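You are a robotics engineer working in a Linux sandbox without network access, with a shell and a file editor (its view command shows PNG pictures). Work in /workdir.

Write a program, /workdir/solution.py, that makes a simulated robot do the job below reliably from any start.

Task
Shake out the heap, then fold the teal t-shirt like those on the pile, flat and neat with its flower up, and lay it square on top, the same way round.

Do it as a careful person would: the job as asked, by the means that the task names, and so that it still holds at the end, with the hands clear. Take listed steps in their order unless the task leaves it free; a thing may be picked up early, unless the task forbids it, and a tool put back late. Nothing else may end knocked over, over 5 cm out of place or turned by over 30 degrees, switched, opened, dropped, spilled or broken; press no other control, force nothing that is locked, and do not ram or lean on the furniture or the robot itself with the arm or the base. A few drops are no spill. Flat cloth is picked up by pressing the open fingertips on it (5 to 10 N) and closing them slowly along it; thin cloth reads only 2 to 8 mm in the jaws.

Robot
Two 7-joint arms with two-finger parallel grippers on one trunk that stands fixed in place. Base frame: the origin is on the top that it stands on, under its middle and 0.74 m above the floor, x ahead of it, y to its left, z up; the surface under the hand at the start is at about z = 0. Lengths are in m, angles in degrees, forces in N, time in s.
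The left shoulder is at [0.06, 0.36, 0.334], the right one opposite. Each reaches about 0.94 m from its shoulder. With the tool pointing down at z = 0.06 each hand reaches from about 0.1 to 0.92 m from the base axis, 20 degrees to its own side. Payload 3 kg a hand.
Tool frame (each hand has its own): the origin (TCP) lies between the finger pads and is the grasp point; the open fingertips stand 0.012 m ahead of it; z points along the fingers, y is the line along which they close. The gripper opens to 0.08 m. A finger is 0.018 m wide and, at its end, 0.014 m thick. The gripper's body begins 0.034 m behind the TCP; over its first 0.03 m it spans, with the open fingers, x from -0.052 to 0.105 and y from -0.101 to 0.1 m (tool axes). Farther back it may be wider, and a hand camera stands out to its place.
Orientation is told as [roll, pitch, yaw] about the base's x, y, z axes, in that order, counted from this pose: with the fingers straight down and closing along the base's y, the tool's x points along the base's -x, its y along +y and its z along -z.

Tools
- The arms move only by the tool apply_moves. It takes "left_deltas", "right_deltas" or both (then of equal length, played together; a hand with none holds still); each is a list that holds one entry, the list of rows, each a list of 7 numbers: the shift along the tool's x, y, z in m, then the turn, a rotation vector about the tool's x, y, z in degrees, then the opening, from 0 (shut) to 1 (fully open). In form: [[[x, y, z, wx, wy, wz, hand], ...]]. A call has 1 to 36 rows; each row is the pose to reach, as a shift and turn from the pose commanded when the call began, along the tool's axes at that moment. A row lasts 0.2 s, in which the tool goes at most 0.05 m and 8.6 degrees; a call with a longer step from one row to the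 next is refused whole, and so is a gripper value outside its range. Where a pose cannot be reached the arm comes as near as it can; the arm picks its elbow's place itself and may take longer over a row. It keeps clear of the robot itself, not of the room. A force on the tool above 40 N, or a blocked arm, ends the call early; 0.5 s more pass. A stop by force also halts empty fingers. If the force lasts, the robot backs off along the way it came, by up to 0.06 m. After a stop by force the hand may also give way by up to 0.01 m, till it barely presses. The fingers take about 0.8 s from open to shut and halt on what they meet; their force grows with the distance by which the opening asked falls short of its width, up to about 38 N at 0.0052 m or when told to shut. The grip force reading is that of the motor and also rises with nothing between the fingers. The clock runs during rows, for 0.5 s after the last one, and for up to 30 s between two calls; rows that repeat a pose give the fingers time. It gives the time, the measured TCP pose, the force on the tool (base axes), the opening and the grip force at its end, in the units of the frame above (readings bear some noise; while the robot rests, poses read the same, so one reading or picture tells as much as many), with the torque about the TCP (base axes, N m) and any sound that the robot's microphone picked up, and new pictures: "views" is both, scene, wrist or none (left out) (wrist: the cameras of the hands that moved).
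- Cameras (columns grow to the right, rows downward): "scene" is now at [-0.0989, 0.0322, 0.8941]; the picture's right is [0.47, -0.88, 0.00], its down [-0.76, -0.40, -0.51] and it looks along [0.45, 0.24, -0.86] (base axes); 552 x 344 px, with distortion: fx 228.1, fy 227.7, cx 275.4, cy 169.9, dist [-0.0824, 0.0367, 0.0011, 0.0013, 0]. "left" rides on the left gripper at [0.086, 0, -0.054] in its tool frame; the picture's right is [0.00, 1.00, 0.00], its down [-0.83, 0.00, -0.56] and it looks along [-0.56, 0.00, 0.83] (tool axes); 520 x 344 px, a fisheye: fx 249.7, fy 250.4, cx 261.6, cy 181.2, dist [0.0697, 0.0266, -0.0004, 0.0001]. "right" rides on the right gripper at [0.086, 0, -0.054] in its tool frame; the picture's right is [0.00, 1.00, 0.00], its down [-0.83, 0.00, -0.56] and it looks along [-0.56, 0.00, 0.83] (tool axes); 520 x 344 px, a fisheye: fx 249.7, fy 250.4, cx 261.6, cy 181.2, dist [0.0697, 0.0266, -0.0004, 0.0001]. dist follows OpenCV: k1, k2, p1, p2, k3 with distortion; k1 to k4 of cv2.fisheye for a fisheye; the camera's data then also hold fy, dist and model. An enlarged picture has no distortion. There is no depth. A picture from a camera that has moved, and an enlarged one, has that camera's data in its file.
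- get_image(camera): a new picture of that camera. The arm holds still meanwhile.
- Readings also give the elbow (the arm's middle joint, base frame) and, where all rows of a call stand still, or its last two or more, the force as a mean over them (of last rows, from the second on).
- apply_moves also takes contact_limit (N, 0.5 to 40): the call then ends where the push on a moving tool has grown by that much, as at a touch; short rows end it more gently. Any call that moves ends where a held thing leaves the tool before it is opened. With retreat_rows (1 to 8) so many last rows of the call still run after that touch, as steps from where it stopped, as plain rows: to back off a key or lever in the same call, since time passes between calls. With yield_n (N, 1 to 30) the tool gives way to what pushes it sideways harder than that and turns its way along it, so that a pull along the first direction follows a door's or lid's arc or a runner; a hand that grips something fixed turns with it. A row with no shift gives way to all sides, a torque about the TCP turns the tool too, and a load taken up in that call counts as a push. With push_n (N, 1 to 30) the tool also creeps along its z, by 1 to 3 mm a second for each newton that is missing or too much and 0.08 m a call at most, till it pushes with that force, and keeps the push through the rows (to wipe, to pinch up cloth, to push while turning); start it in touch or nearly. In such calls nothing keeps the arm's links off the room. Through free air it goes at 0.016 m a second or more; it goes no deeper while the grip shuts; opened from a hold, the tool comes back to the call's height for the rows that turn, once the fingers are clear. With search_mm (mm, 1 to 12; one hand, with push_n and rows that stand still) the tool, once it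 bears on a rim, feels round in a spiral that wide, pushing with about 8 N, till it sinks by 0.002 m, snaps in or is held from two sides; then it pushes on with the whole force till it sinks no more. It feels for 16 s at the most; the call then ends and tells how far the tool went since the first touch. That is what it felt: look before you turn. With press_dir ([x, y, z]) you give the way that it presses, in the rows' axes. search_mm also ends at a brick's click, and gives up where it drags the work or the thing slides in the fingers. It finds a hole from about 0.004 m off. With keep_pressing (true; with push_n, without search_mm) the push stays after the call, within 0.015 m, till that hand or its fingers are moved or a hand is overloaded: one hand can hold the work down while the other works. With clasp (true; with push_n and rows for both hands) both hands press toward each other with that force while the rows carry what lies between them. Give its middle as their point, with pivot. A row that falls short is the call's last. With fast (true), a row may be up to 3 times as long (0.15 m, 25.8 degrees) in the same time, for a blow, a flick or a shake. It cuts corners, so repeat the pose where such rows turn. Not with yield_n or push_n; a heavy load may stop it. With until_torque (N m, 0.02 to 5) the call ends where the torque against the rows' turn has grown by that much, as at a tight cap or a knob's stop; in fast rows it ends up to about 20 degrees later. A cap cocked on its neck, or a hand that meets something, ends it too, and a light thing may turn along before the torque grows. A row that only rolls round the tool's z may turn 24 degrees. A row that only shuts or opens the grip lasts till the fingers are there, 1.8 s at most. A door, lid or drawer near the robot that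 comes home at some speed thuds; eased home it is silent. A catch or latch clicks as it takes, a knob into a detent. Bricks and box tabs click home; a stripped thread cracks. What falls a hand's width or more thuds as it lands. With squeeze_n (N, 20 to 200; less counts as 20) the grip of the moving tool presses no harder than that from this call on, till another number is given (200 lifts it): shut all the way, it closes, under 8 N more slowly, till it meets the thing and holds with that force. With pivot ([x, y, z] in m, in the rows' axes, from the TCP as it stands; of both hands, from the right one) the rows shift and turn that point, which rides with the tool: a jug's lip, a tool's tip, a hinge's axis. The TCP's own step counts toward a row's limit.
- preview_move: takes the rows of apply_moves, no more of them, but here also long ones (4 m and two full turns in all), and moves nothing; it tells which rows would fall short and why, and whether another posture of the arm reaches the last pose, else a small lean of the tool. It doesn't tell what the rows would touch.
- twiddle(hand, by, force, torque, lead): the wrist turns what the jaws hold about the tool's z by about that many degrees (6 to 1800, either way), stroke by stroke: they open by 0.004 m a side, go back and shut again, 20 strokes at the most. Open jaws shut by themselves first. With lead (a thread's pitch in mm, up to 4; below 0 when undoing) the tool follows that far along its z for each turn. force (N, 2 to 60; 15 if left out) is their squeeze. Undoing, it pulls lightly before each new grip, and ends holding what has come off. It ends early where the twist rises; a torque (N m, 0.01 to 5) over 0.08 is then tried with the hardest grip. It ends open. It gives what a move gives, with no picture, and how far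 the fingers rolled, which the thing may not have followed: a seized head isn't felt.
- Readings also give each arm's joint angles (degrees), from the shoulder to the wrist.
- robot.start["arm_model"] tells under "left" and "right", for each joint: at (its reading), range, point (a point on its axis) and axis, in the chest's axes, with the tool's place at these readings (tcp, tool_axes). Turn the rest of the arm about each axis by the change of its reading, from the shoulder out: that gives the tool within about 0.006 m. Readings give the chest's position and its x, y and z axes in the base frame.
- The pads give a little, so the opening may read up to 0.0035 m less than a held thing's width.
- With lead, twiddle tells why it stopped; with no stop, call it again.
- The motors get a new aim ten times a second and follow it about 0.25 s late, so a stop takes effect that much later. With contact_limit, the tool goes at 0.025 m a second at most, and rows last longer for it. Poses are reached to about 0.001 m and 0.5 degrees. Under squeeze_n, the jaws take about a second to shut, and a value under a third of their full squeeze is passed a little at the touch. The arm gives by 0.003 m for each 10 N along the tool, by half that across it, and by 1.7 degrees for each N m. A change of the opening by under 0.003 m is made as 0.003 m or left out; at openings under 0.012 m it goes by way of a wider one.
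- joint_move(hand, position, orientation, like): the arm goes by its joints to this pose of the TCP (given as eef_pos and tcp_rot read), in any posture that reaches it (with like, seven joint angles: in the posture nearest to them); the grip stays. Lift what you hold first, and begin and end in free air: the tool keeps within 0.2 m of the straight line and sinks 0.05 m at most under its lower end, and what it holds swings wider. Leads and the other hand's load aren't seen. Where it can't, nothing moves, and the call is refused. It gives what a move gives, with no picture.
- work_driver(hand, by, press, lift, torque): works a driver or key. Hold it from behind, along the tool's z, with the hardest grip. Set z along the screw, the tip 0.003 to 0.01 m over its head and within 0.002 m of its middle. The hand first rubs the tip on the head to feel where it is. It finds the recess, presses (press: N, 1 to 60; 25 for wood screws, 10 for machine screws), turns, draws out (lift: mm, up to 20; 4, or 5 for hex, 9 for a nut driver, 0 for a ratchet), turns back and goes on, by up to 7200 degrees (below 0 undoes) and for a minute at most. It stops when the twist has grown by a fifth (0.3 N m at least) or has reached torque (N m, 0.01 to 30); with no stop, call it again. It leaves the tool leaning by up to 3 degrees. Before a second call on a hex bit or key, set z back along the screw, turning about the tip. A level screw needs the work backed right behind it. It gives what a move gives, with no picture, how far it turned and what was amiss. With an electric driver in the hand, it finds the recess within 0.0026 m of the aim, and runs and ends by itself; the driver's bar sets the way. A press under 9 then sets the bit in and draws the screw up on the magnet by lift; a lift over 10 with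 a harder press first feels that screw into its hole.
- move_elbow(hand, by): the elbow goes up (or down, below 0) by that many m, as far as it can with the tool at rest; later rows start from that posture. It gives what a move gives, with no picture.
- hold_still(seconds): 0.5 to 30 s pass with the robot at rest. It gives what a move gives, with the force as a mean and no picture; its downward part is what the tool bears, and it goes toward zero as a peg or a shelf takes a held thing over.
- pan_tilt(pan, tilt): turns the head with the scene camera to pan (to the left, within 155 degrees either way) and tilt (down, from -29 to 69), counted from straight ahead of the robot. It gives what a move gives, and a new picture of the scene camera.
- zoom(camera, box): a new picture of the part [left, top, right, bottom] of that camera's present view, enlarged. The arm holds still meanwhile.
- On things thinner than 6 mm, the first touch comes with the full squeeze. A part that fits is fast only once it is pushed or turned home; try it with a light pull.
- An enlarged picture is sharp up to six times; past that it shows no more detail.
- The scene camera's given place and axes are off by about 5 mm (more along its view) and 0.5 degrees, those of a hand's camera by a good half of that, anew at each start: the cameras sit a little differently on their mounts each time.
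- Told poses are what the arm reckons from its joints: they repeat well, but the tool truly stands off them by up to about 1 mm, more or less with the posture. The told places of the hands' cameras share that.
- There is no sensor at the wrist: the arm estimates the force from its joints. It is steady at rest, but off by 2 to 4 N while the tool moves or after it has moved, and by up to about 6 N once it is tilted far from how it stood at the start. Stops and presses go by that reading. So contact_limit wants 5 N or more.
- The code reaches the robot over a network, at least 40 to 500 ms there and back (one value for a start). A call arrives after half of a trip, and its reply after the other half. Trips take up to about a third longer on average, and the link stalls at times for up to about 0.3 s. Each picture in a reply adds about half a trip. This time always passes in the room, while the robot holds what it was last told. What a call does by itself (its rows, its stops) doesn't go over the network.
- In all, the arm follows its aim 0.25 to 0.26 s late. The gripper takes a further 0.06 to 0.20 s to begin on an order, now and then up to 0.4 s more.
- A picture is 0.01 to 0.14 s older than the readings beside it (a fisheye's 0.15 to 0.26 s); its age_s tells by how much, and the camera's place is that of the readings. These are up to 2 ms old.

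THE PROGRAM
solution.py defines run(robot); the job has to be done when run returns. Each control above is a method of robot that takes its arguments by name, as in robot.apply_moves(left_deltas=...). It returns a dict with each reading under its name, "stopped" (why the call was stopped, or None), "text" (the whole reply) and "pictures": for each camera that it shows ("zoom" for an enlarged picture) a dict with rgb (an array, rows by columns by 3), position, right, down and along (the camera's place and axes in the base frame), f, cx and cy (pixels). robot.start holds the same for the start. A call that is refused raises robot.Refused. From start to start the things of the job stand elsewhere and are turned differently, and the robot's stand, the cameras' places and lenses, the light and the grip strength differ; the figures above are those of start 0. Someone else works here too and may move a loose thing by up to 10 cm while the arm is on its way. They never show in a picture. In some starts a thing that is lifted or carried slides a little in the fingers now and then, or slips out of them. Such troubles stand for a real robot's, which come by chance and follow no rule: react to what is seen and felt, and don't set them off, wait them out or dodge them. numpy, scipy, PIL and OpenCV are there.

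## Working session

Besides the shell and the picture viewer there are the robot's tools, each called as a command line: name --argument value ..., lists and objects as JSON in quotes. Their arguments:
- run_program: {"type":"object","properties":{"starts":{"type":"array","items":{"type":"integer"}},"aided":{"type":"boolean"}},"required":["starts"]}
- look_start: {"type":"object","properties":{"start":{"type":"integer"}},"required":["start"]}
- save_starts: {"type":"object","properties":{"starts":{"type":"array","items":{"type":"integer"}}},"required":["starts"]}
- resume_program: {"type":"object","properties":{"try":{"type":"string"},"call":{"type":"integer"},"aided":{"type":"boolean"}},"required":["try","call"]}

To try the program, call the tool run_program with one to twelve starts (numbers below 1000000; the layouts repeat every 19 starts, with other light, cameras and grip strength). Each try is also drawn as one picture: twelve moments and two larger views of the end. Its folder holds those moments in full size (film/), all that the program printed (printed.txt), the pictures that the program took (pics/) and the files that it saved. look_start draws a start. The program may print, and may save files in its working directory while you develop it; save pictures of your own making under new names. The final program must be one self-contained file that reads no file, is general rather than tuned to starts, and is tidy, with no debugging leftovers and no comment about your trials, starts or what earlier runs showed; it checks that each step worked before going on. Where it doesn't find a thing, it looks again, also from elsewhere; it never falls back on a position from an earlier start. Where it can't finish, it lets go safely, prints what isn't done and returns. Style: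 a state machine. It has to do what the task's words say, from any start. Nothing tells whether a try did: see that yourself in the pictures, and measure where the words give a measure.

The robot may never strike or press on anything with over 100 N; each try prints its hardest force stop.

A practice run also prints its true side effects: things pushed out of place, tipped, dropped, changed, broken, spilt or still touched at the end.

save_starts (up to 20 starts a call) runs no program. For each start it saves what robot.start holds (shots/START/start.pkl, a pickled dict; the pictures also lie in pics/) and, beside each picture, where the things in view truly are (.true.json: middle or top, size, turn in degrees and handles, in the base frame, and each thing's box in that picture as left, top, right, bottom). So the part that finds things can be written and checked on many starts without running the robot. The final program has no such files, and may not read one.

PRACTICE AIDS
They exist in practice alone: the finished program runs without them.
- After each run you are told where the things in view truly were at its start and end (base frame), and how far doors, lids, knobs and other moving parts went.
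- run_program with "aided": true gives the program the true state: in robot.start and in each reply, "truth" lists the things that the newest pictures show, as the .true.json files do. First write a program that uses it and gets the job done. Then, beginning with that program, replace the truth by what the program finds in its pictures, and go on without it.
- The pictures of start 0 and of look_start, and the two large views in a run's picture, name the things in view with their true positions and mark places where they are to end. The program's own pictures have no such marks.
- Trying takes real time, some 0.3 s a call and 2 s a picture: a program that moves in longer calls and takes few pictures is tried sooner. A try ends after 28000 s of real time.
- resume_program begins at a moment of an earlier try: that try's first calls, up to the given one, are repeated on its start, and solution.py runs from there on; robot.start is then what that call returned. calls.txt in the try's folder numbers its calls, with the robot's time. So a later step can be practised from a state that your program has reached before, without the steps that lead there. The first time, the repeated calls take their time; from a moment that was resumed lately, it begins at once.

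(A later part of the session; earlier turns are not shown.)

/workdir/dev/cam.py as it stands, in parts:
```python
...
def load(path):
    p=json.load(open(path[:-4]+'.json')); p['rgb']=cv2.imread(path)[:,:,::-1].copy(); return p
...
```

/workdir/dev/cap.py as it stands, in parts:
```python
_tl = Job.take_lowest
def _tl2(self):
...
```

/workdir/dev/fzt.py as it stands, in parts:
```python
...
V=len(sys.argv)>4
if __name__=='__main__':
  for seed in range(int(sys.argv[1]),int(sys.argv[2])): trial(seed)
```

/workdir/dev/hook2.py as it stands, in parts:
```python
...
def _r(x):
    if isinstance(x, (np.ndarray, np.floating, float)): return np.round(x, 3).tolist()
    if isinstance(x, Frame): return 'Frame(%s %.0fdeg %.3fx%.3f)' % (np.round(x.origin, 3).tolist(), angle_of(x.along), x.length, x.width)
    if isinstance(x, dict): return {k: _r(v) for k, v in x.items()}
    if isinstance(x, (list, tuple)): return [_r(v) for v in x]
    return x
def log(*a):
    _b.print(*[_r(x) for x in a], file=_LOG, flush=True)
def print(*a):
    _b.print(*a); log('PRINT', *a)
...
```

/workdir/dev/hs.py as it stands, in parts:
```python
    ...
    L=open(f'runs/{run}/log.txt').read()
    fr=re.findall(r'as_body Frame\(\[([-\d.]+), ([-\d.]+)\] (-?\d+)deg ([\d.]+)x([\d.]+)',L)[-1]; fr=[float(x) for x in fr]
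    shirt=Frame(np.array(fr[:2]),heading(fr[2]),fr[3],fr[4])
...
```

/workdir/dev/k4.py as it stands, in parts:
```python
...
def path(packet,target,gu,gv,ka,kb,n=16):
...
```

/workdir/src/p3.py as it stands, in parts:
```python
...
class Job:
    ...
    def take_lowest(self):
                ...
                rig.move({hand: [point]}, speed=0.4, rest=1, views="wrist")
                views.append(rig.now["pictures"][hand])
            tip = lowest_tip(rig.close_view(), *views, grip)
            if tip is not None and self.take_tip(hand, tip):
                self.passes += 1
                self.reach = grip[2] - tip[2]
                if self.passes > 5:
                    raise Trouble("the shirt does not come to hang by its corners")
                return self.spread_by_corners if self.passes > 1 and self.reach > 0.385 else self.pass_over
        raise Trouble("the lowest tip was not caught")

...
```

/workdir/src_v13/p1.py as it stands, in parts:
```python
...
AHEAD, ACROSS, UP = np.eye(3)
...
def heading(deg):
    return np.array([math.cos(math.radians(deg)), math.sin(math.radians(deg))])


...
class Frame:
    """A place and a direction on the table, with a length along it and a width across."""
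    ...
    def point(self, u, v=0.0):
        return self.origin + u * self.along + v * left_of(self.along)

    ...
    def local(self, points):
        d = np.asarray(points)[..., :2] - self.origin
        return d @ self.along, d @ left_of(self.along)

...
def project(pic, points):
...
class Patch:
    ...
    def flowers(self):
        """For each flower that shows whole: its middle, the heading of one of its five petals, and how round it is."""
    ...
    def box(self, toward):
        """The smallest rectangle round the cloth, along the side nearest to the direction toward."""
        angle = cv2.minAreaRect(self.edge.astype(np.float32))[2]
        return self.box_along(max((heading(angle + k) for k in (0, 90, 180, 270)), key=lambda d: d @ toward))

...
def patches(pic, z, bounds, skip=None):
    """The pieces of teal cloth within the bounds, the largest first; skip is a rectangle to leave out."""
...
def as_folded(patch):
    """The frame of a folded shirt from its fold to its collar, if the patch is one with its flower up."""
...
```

```bash
cd /workdir && for r in runs/046_*; do echo == $r; grep -E "STATE|PRINT" $r/log.txt | awk '{ if ($1=="STATE") printf "%s(%s) ", $2, $5; else printf "\n   [%s]\n", substr($0,7,90)}' | sed 's/take_lowest/tl/g; s/pass_over/po/g; s/spread_by_/s_/g' | head -c 2200; echo; tail -1 $r/log.txt | cut -c1-80; grep STATE $r/log.txt | tail -1; done
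```

```text
== runs/046_start133
survey(0) grab(10) hang(18) tl(21) po(27) tl(30) s_corners(36) examine(42) s_sleeves(45) examine(53) s_hem(56) check_flat(66) fold_side(69) fold_side(82) fold_half(94) check_packet(105) tow(111) check_stack(118) nudge(121) check_stack(128) 
   [check_stack: the packet does not lie smooth and square on the pile]
recover(131) grab(132) hang(146) tl(149) po(155) tl(158) po(164) tl(167) po(179) tl(182) s_corners(188) examine(194) s_sleeves(197) examine(205) s_sleeves(208) examine(217) s_hem(220) check_flat(230) turn_over(233) s_hem(250) check_flat(260) fold_side(263) fold_side(277) fold_half(292) check_packet(302) tow(308) check_stack(315) nudge(318) check_stack(325) 
   [The shirt lies folded on the pile.]

PRINT The shirt lies folded on the pile.
STATE check_stack after call 325 wall 4989
== runs/046_start135
survey(0) grab(9) hang(17) tl(20) po(26) tl(29) s_corners(35) examine(41) s_sleeves(44) examine(52) s_hem(55) check_flat(65) fold_side(68) fold_side(80) fold_half(93) check_packet(103) tow(109) check_stack(116) nudge(119) check_stack(119) 
   [check_stack: the packet does not lie smooth and square on the pile]
recover(122) grab(123) hang(137) tl(140) po(146) tl(149) s_corners(155) examine(161) s_sleeves(164) examine(172) s_hem(175) check_flat(185) turn_over(188) s_hem(200) check_flat(211) fold_side(214) fold_side(227) fold_half(240) check_packet(250) 
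   [check_packet: the top of the packet does not lie smooth and straight]
recover(253) grab(257) hang(266) tl(269) po(275) tl(278) s_corners(293) examine(299) s_sleeves(302) examine(310) s_hem(316) check_flat(326) fold_side(329) fold_side(344) fold_half(357) check_packet(367) 
   [check_packet: the top of the packet does not lie smooth and straight]
recover(370) grab(374) hang(383) 
   [Not done: the shirt does not lie folded on the pile.]

   [The shirt lies folded on the pile.]

PRINT The shirt lies folded on the pile.
STATE hang after call 383 wall 5180
== runs/046_start137
survey(0) grab(15) hang(23) tl(26) po(32) tl(35) s_corners(41) examine(47) s_sleeves(50) examine(58) s_hem(61) check_flat(72) fold_side(75) fold_side(89) fold_half(104) check_packet(114) tow(120) check_stack(127) nudge(130) check_stack(137) 
   [The shirt lies folded on the pile.]

PRINT The shirt lies folded on the pile.
STATE check_stack after call 137 wall 2252
== runs/046_start138
survey(0) grab(8) hang(16) tl(19) po(25) tl(28) s_corners(40) examine(48) s_sleeves(51) examine(60) s_hem(63) check_flat(73) s_hem(76) s_shoulders(76) examine(84) s_hem(87) check_flat(99) s_hem(102) check_flat(115) fold_side(118) 
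   [fold_side: a side fold is not straight]
recover(132) grab(136) hang(145) tl(148) po(154) tl(157) s_corners(169) examine(175) s_sleeves(178) examine(186) s_hem(189) check_flat(199) turn_over(202) 
   [turn_over: a pinch failed: a move was stopped (stopped in row 14 (left hand): the force on]
turn_over(208) s_hem(222) check_flat(233) s_shoulders(236) 
   [s_shoulders: a pinch failed: a move was stopped (stopped in row 8 (left hand): the]
s_shoulders(242) examine(253) s_hem(256) check_flat(266) fold_side(269) fold_side(282) fold_half(296) check_packet(306) 
   [check_packet: the top of the packet does not lie smooth and straight]
recover(309) grab(313) hang(322) 
   [Not done: the shirt does not lie folded on the pile.]

   [The shirt lies folded on the pile.]

PRINT The shirt lies folded on the pile.
STATE hang after call 322 wall 4754
== runs/046_start140
survey(0) grab(11) hang(21) tl(24) po(30) tl(33) s_corners(39) examine(46) s_sleeves(52) examine(60) s_hem(63) check_flat(73) turn_over(76) s_hem(89) check_flat(104) fold_side(107) fold_side(120) fold_half(132) check_packet(142) 
   [check_packet: the packet is not of the pile's size]
recover(145) grab(149) hang(158) tl(161) po(167) tl(170) s_corners(176) examine(182) s_sleeves(188) examine(196) s_hem(199) check_flat(209) fold_side(212) fold_side(225) fold_half(240) check_packet(250) 
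   [check_packet: the packet is not of the pile's size]
recover(253) grab(257) hang(266) tl(269) po(275) tl(278) s_corners(284) examine(290) s_sleeves(296) examine(304) s_hem(307) check_flat(317) turn_over(320) s_hem(332) check_flat(342) fold_side(345) fold_side(357) fold_half(369) check_packet(378) 
   [check_packet: the packet is not of the pile's size]
recover(381) grab(385) hang(394) 
   [Not done: the shirt does not lie folded on the pile.]

   [The shirt lies folded on the pile.]

PRINT The shirt lies folded on the pile.
STATE hang after call 394 wall 6105
== runs/046_start141
survey(0) grab(9) hang(17) tl(20) po(26) tl(29) s_corners(35) examine(42) s_sleeves(45) examine(54) s_sleeves(57) examine(65) s_sleeves(68) examine(76) 
   [examine: the hem does not come to lie open]
recover(79) grab(83) hang(92) tl(95) po(101) tl(104) s_corners(110) examine(116) s_sleeves(119) examine(127) s_hem(130) check_flat(140) turn_over(143) 
   [turn_over: a pinch failed: a move was stopped (stopped in row 11 (right hand): the held th]
turn_over(149) s_hem(166) check_flat(179) s_hem(182) check_flat(193) fold_side(196) fold_side(209) fold_half(221) check_packet(230) tow(236) check_stack(244) nudge(247) check_stack(254) 
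   [The shirt lies folded on the pile.]

PRINT The shirt lies folded on the pile.
STATE check_stack after call 254 wall 4511
== runs/046_start143
survey(0) grab(9) hang(18) tl(21) po(27) tl(30) s_corners(36) examine(44) s_sleeves(50) examine(58) s_sleeves(61) examine(70) s_hem(73) check_flat(83) turn_over(86) s_hem(98) check_flat(110) fold_side(113) fold_side(126) fold_half(141) check_packet(151) 
   [check_packet: the packet is not square]
recover(154) grab(158) hang(167) tl(170) po(176) tl(179) s_corners(185) examine(193) s_sleeves(199) examine(207) s_hem(210) check_flat(220) s_hem(223) check_flat(233) s_hem(236) check_flat(247) s_hem(250) s_shoulders(250) examine(258) s_hem(261) check_flat(271) fold_side(274) fold_side(287) fold_half(302) check_packet(312) tow(318) check_stack(325) nudge(328) check_stack(335) 
   [check_stack: the packet does not lie smooth and square on the pile]
recover(338) grab(339) hang(353) 
   [Not done: the shirt does not lie folded on the pile.]

   [The shirt lies folded on the pile.]

PRINT The shirt lies folded on the pile.
STATE hang after call 353 wall 5234
== runs/046_start145
survey(0) grab(8) hang(18) tl(21) po(27) tl(30) s_corners(36) examine(43) s_sleeves(49) examine(58) s_hem(61) check_flat(75) turn_over(78) s_hem(91) check_flat(102) fold_side(105) fold_side(118) fold_half(133) check_packet(143) 
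   [check_packet: the top of the packet does not lie smooth and straight]
recover(146) grab(150) hang(159) tl(162) po(168) tl(171) s_corners(177) examine(183) s_sleeves(189) examine(197) s_hem(200) check_flat(210) turn_over(213) s_hem(228) check_flat(239) fold_side(242) 
   [fold_side: a move was stopped (stopped in row 4 (left hand): the held thing left the tool;]
recover(246) hang(248) 
   [hang: there is no room to lift the shirt]
recover(249) hang(250) 
   [hang: there is no room to lift the shirt]
recover(251) hang(252) 
   [hang: there is no room to lift the shirt]
recover(253) hang(254) 
   [hang: there is no room to lift the shirt]
recover(255) hang(256) 
   [hang: there is no room to lift the shirt]
recover(257) hang(258) 
   [hang: there is no room to lift the shirt]
recover(259) hang(260) 
   [hang: there is no room to lift the shirt]
recover(261) hang(262) 
   [hang: there is no room to lift the shirt]
recover(263) hang(264) 
   [hang: there is no room to lift the shirt]
recover(265) hang(266) 
   [hang: there is no room to lift the shirt]
recover(267) hang(268) 
   [hang: there is no room to lift the shirt]
recover(269) hang(270) 
   [hang: there is no room to lift the shirt]
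recover(271) hang(272) 
   [hang: there is no room to lift the shirt]
recover(273) hang(274) 
   [hang: there is no room to lift the shirt]
recover(275) hang(276) 
   [hang: there is no room to lift the shirt]
recover(277) hang(278) 
   [hang: there is no room to lift the shirt]
recover(279) hang(280) 
   [hang: there is no room to lift the shirt]
recover(281) hang(282) 
   [hang: there is no room to lift the shirt]
recover(283) hang(284) 
   [hang: there is no room to lift the shirt]

   [Not done: the shirt does not lie folded on the pile.]

PRINT Not done: the shirt does not lie folded on the pile.
STATE hang after call 284 wall 3806
== runs/046_start146
survey(0) grab(9) hang(17) tl(20) po(26) tl(29) s_corners(44) examine(51) s_sleeves(54) examine(63) s_hem(66) check_flat(76) fold_side(79) fold_side(92) fold_half(105) check_packet(114) tow(120) check_stack(127) nudge(130) check_stack(137) nudge(140) check_stack(147) 
   [The shirt lies folded on the pile.]

PRINT The shirt lies folded on the pile.
STATE check_stack after call 147 wall 2193
== runs/046_start148
survey(0) grab(15) hang(23) tl(26) po(32) tl(35) s_corners(41) examine(47) s_sleeves(50) examine(58) s_hem(61) check_flat(71) fold_side(74) fold_side(86) fold_half(100) check_packet(109) tow(115) check_stack(122) nudge(125) check_stack(133) nudge(136) check_stack(136) 
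   [check_stack: the packet does not lie smooth and square on the pile]
recover(139) grab(140) hang(155) tl(158) po(164) tl(167) po(173) tl(176) po(191) tl(194) s_corners(200) examine(207) s_sleeves(210) examine(219) s_sleeves(222) examine(230) s_sleeves(233) examine(242) s_hem(245) s_shoulders(245) examine(254) 
   [examine: the hem does not come to lie open]
recover(257) grab(261) hang(270) tl(273) po(279) 
   [po: a move was stopped (stopped in row 7 (left hand): the force on the tool passed ]
recover(280) hang(282) 
   [Not done: the shirt does not lie folded on the pile.]

   [The shirt lies folded on the pile.]

PRINT The shirt lies folded on the pile.
STATE hang after call 282 wall 4498
== runs/046_start149
survey(0) grab(9) hang(19) tl(22) po(28) tl(31) s_corners(49) examine(56) s_sleeves(62) examine(70) s_hem(73) check_flat(83) turn_over(86) s_hem(98) check_flat(109) fold_side(112) 
   [fold_side: a pinch failed: the jaws are empty]
fold_side(118) fold_side(134) fold_half(146) check_packet(155) 
   [check_packet: the top of the packet does not lie smooth and straight]
recover(158) grab(162) hang(171) tl(174) po(180) tl(183) s_corners(189) examine(197) s_sleeves(203) examine(211) s_hem(214) check_flat(224) turn_over(227) s_hem(240) check_flat(251) fold_side(254) fold_side(268) fold_half(283) check_packet(292) tow(298) check_stack(305) nudge(308) check_stack(315) 
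   [The shirt lies folded on the pile.]

PRINT The shirt lies folded on the pile.
STATE check_stack after call 315 wall 4671
== runs/046_start150
survey(0) grab(10) hang(18) tl(21) po(27) tl(30) s_corners(36) examine(42) s_sleeves(45) examine(54) s_hem(57) check_flat(68) fold_side(71) fold_side(83) fold_half(96) 
   [fold_half: a pinch failed: a move was stopped (stopped in row 10 (left hand): the force on]
fold_half(102) check_packet(115) tow(121) check_stack(128) nudge(131) check_stack(138) 
   [The shirt lies folded on the pile.]

PRINT The shirt lies folded on the pile.
STATE check_stack after call 138 wall 2434
```

```bash
cd /workdir && cat dev/sp.py; cat dev/st.py; cat dev/tc.py; cat dev/lg.sh
```

```text
# strips and packets of runs: sp.py run...
import sys,glob,json,re,subprocess,numpy as np
args=[]
for run in sys.argv[1:]:
    d='runs/'+run; L=open(d+'/log.txt').read()
    fs=[f for f in sorted(glob.glob(d+'/pics/*.png')) if 'scene' not in f and 'zoom' not in f]
    z={f:json.load(open(f[:-4]+'.json'))['position'] for f in fs}
    k=[i for i,f in enumerate(fs[:-2]) if i>6 and f.endswith('left.png') and fs[i+1]==f.replace('left','right') and 0.22<z[f][2]<0.42]
    if not k: continue
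    k=k[-1]; b=[float(x) for x in re.findall(r'as_body Frame\(\[([-\d.]+), ([-\d.]+)\]',L)[-1]]
    args+=[f'{fs[k-1]}:{b[0]-0.22},{b[1]},0.006,0.24',f'{fs[k+2]}:{b[0]-0.2},{b[1]},0.02,0.16']
    print(run,fs[k-1][-14:],fs[k+2][-14:])
import cv2
sys.path.insert(0,'dev'); from cam import *
ims=[]
for a in args:
    f,c=a.split(':'); x,y,z,r=[float(v) for v in c.split(',')]; w=r*0.62 if r>0.2 else r*0.85
    im=topview(load(f),x-r,x+r,y-w,y+w,r/250,z,False)[:500,:,::-1].astype(np.float32)
    im=np.clip(255*(im/np.percentile(im,99))**0.9,0,255).astype(np.uint8).copy(); im=cv2.resize(im,(310 if r>0.2 else 425,500))
    cv2.putText(im,f.replace('runs/','').replace('pics/',''),(3,494),0,.45,(0,0,255),1); ims.append(im)
ims=[np.hstack(ims[i:i+2]) for i in range(0,len(ims),2)]
while len(ims)%2: ims.append(ims[0]*0)
cv2.imwrite('pics/m.png',np.vstack([np.hstack(ims[i:i+2]) for i in range(0,len(ims),2)]))
# stack views of runs, in the pile's frame: st.py run...
import sys,glob,json,re,numpy as np,cv2,math
sys.path.insert(0,'dev'); from cam import load
exec(open('src/p1.py').read())
rows=[]
for run in sys.argv[1:]:
    d='runs/'+run; L=open(d+'/log.txt').read()
    g=[float(x) for x in re.findall(r'STACK .* goal Frame\(\[([-\d.]+), ([-\d.]+)\] (-?\d+)deg ([\d.]+)x([\d.]+)',L)[0]]
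    G=Frame(np.array(g[:2]),heading(g[2]),g[3],g[4]); n=len({l for l in L.split('\n') if 'STACK' in l})
    fs=[f for f in sorted(glob.glob(d+'/pics/*.png')) if 'scene' not in f and 'zoom' not in f]
    P=[]
    for f in fs:
        p=load(f)
        for k in ('position','right','down','along'): p[k]=np.array(p[k])
        P.append((f,p))
    k=max(i for i in range(7,len(fs)-1) if fs[i].endswith('left.png') and fs[i+1]==fs[i].replace('left','right') and 0.22<P[i][1]['position'][2]<0.42)
    ims=[]
    for j,(f,p) in enumerate([P[k+2]]+P[k+4:k+4+n]):
        F=G
        if j==0:
            a=[float(x) for x in re.findall(r'as_folded Frame\(\[([-\d.]+), ([-\d.]+)\] (-?\d+)deg',L.split('STATE check_packet')[-1])[0]]; F=Frame(np.array(a[:2]),heading(a[2]),g[3],g[4])
        us,vs=np.meshgrid(np.linspace(0.33,-0.07,400),np.linspace(0.2,-0.15,350),indexing='ij')
        W=np.insert(F.point(us[...,None],vs[...,None]),2,0.05 if j else 0.02,axis=-1); px=project(p,W).astype(np.float32)
        im=cv2.remap(p['rgb'],px[...,0],px[...,1],cv2.INTER_CUBIC)[...,::-1].astype(np.float32); im=np.clip(255*(im/np.percentile(im,99))**0.9,0,255).astype(np.uint8).copy()
        cv2.rectangle(im,(int(200-g[4]*500),int(330-g[3]*1000)),(int(200+g[4]*500),330),(0,0,255),1)
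        cv2.putText(im,f[9:].replace('pics/',''),(3,394),0,.45,(0,0,255),1); ims.append(im)
    ims=(ims+[ims[0]*0]*3)[:3] if len(ims)<=3 else [ims[0],ims[1],ims[-1]]
    rows.append(np.hstack(ims))
while len(rows)%2: rows.append(rows[0]*0)
cv2.imwrite('pics/m.png',np.vstack([np.hstack(rows[i:i+2]) for i in range(0,len(rows),2)]))
# top views centred on given points: tc.py file:x,y,z ...
import sys; sys.path.insert(0,'dev')
from cam import *
ims=[]
for a in sys.argv[1:]:
    f,c=a.split(':'); c=[float(v) for v in c.split(',')]; x,y,z=c[:3]; r=c[3] if len(c)>3 else 0.165
    im=topview(load(f),x-r,x+r,y-r,y+r,r/275,z,True)[:550,:550,::-1].astype(np.float32)
    im=np.clip(255*(im/np.percentile(im,99))**0.9,0,255).astype(np.uint8).copy(); im=cv2.resize(im,(550,550))
    cv2.putText(im,f.replace('runs/','').replace('pics/',''),(3,im.shape[0]-6),0,.45,(0,255,255),1); ims.append(im)
n=min(3,len(ims))
while len(ims)%n: ims.append(ims[0]*0)
cv2.imwrite('pics/m.png',np.vstack([np.hstack(ims[i:i+n]) for i in range(0,len(ims),n)]))
# usage: lg.sh run [from-state-regex] ; brief log without plain moves
grep -v TRUE runs/$1/log.txt | grep -v -E "^#[0-9]+ (apply|joint|move_)[^!]*$" | cut -c1-${2:-230}
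```

```bash
cd /workdir && cat > dev/pk.py <<'E'
# all packets (and the strip before) of runs: pk.py run...
import sys,glob,json,re,numpy as np,cv2
sys.path.insert(0,'dev'); from cam import load
exec(open('src/p1.py').read())
def ld(f):
    p=load(f)
    for k in ('position','right','down','along'): p[k]=np.array(p[k])
    return p
def view(p,F,u0,u1,v0,v1,z,s=1000):
    us,vs=np.meshgrid(np.linspace(u1,u0,int((u1-u0)*s)),np.linspace(v1,v0,int((v1-v0)*s)),indexing='ij')
    px=project(p,np.insert(F.point(us[...,None],vs[...,None]),2,z,axis=-1)).astype(np.float32)
    im=cv2.remap(p['rgb'],px[...,0],px[...,1],cv2.INTER_CUBIC)[...,::-1].astype(np.float32)
    return np.clip(255*(im/np.percentile(im,99))**0.9,0,255).astype(np.uint8).copy()
def packets(run):
    d='runs/'+run; L=open(d+'/log.txt').read()
    fs=[f for f in sorted(glob.glob(d+'/pics/*.png')) if 'scene' not in f and 'zoom' not in f]
    z={f:json.load(open(f[:-4]+'.json'))['position'] for f in fs}
    ks=[i for i,f in enumerate(fs[:-2]) if i>6 and f.endswith('left.png') and fs[i+1]==f.replace('left','right') and 0.22<z[f][2]<0.42]
    parts=L.split('STATE check_packet')
    for n,(k,before,after) in enumerate(zip(ks,parts,parts[1:])):
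        b=[float(x) for x in re.findall(r'as_body Frame\(\[([-\d.]+), ([-\d.]+)\] (-?\d+)deg',before)[-1]]
        res=re.search(r'PRINT (.*)',after).group(1)
        yield n,fs,k,Frame(np.array(b[:2]),heading(b[2])),res,after
if __name__=='__main__':
    cells=[]
    for run in sys.argv[1:]:
        for n,fs,k,B,res,after in packets(run):
            a=view(ld(fs[k-1]),B,-0.03,0.47,-0.14,0.14,0.006,800)
            p=ld(fs[k+2]); pa=patches(p,0.021,Frame(np.array([0.2,B.origin[1]]),AHEAD[:2],0.6,0.5))[0]
            F=as_folded(pa) or pa.box(-B.along)
            b=view(p,F,-0.03,0.27,-0.135,0.135,0.021,1334)[:400]
            cell=np.hstack([a[:400],b]); fl=pa.flowers()
            txt='%.3fx%.3f'%(F.length,F.width)+(' u%.3f v%.3f r%.2f'%(F.length-F.local(fl[0][0])[0],F.local(fl[0][0])[1],fl[0][2]) if fl else '')
            print(run,n,fs[k-1][-14:],fs[k+2][-14:],txt,res)
            cv2.putText(cell,run[9:]+'.%d '%n+res[6:60],(3,394),0,.45,(0,0,255),1); cv2.putText(cell,txt,(230,14),0,.5,(0,0,255),1)
            cells.append(cv2.resize(cell,(580,400)))
    while len(cells)%3: cells.append(cells[0]*0)
    cv2.imwrite('pics/m.png',np.vstack([np.hstack(cells[i:i+3]) for i in range(0,len(cells),3)]))
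E
python3 dev/pk.py 046_start135 046_start138 046_start140 046_start145 046_start149 && cp pics/m.png pics/m1.png && python3 dev/pk.py 046_start133 046_start137 046_start141 046_start143 046_start146 046_start148 046_start150; grep -m1 -A1 flower_height runs/046_*/log.txt | grep as_folded | cut -c1-120
```

```text
046_start135 0 /116_right.png /132_right.png 0.230x0.183 u0.138 v0.002 r0.98 check_stack: the packet does not lie smooth and square on the pile
046_start135 1 /281_right.png /295_right.png 0.227x0.181 u0.139 v-0.016 r0.87 check_packet: the top of the packet does not lie smooth and straight
046_start135 2 /403_right.png /417_right.png 0.232x0.190 u0.139 v0.002 r0.85 check_packet: the top of the packet does not lie smooth and straight
046_start138 0 /340_right.png /354_right.png 0.223x0.191 u0.141 v-0.004 r0.79 check_packet: the top of the packet does not lie smooth and straight
046_start140 0 /163_right.png /177_right.png 0.196x0.200 u0.107 v0.011 r0.92 check_packet: the packet is not of the pile's size
046_start140 1 /281_right.png /295_right.png 0.192x0.237 u0.110 v0.013 r0.93 check_packet: the packet is not of the pile's size
046_start140 2 /417_right.png /430_right.png 0.202x0.216 u0.124 v0.004 r0.86 check_packet: the packet is not of the pile's size
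046_start145 0 /161_right.png /176_right.png 0.227x0.184 u0.145 v0.000 r0.84 check_packet: the top of the packet does not lie smooth and straight
046_start149 0 /179_right.png /192_right.png 0.226x0.197 u0.138 v-0.018 r0.98 check_packet: the top of the packet does not lie smooth and straight
046_start149 1 /328_right.png /340_right.png 0.231x0.190 u0.140 v0.003 r0.90 The shirt lies folded on the pile.
046_start133 0 /117_right.png /134_right.png 0.225x0.187 u0.144 v0.005 r0.95 check_stack: the packet does not lie smooth and square on the pile
046_start133 1 /336_right.png /350_right.png 0.222x0.187 u0.137 v-0.001 r0.92 The shirt lies folded on the pile.
046_start137 0 /130_right.png /145_right.png 0.236x0.188 u0.139 v0.007 r0.93 The shirt lies folded on the pile.
046_start141 0 /260_right.png /273_right.png 0.238x0.188 u0.140 v-0.009 r0.98 The shirt lies folded on the pile.
046_start143 0 /173_right.png /188_right.png 0.233x0.196 u0.140 v-0.016 r0.93 check_packet: the packet is not square
046_start143 1 /348_right.png /362_right.png 0.229x0.183 u0.140 v-0.003 r0.90 check_stack: the packet does not lie smooth and square on the pile
046_start146 0 /128_right.png /142_right.png 0.226x0.189 u0.139 v0.002 r0.97 The shirt lies folded on the pile.
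046_start148 0 /125_right.png /139_right.png 0.238x0.189 u0.133 v0.004 r0.98 check_stack: the packet does not lie smooth and square on the pile
046_start150 0 /133_right.png /148_right.png 0.234x0.181 u0.140 v-0.003 r0.93 The shirt lies folded on the pile.
runs/046_start133/log.txt-   as_folded Frame([0.055, 0.595] -17deg 0.226x0.185) [0.121, 0.576] 38.51 0.038
runs/046_start135/log.txt-   as_folded Frame([0.114, 0.508] 6deg 0.225x0.188) [0.182, 0.514] 48.648 0.039
runs/046_start137/log.txt-   as_folded Frame([0.013, 0.588] -9deg 0.226x0.182) [0.078, 0.579] 38.971 0.037
runs/046_start138/log.txt-   as_folded Frame([0.151, 0.524] 15deg 0.218x0.181) [0.217, 0.541] 49.746 0.036
runs/046_start140/log.txt-   as_folded Frame([0.107, 0.113] 18deg 0.222x0.184) [0.17, 0.135] 45.149 0.037
runs/046_start141/log.txt-   as_folded Frame([0.072, 0.56] 4deg 0.223x0.184) [0.139, 0.565] 44.542 0.037
runs/046_start143/log.txt-   as_folded Frame([0.123, 0.19] -20deg 0.219x0.182) [0.186, 0.167] 41.572 0.036
runs/046_start145/log.txt-   as_folded Frame([0.134, 0.159] 7deg 0.222x0.184) [0.201, 0.168] 44.603 0.037
runs/046_start146/log.txt-   as_folded Frame([0.076, 0.572] -4deg 0.220x0.181) [0.142, 0.567] 46.15 0.036
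runs/046_start148/log.txt-   as_folded Frame([0.008, 0.629] -31deg 0.226x0.182) [0.064, 0.596] 48.017 0.037
runs/046_start149/log.txt-   as_folded Frame([0.12, 0.152] -6deg 0.223x0.184) [0.188, 0.145] 47.75 0.037
runs/046_start150/log.txt-   as_folded Frame([0.054, 0.581] -7deg 0.221x0.179) [0.12, 0.572] 45.994 0.036
```

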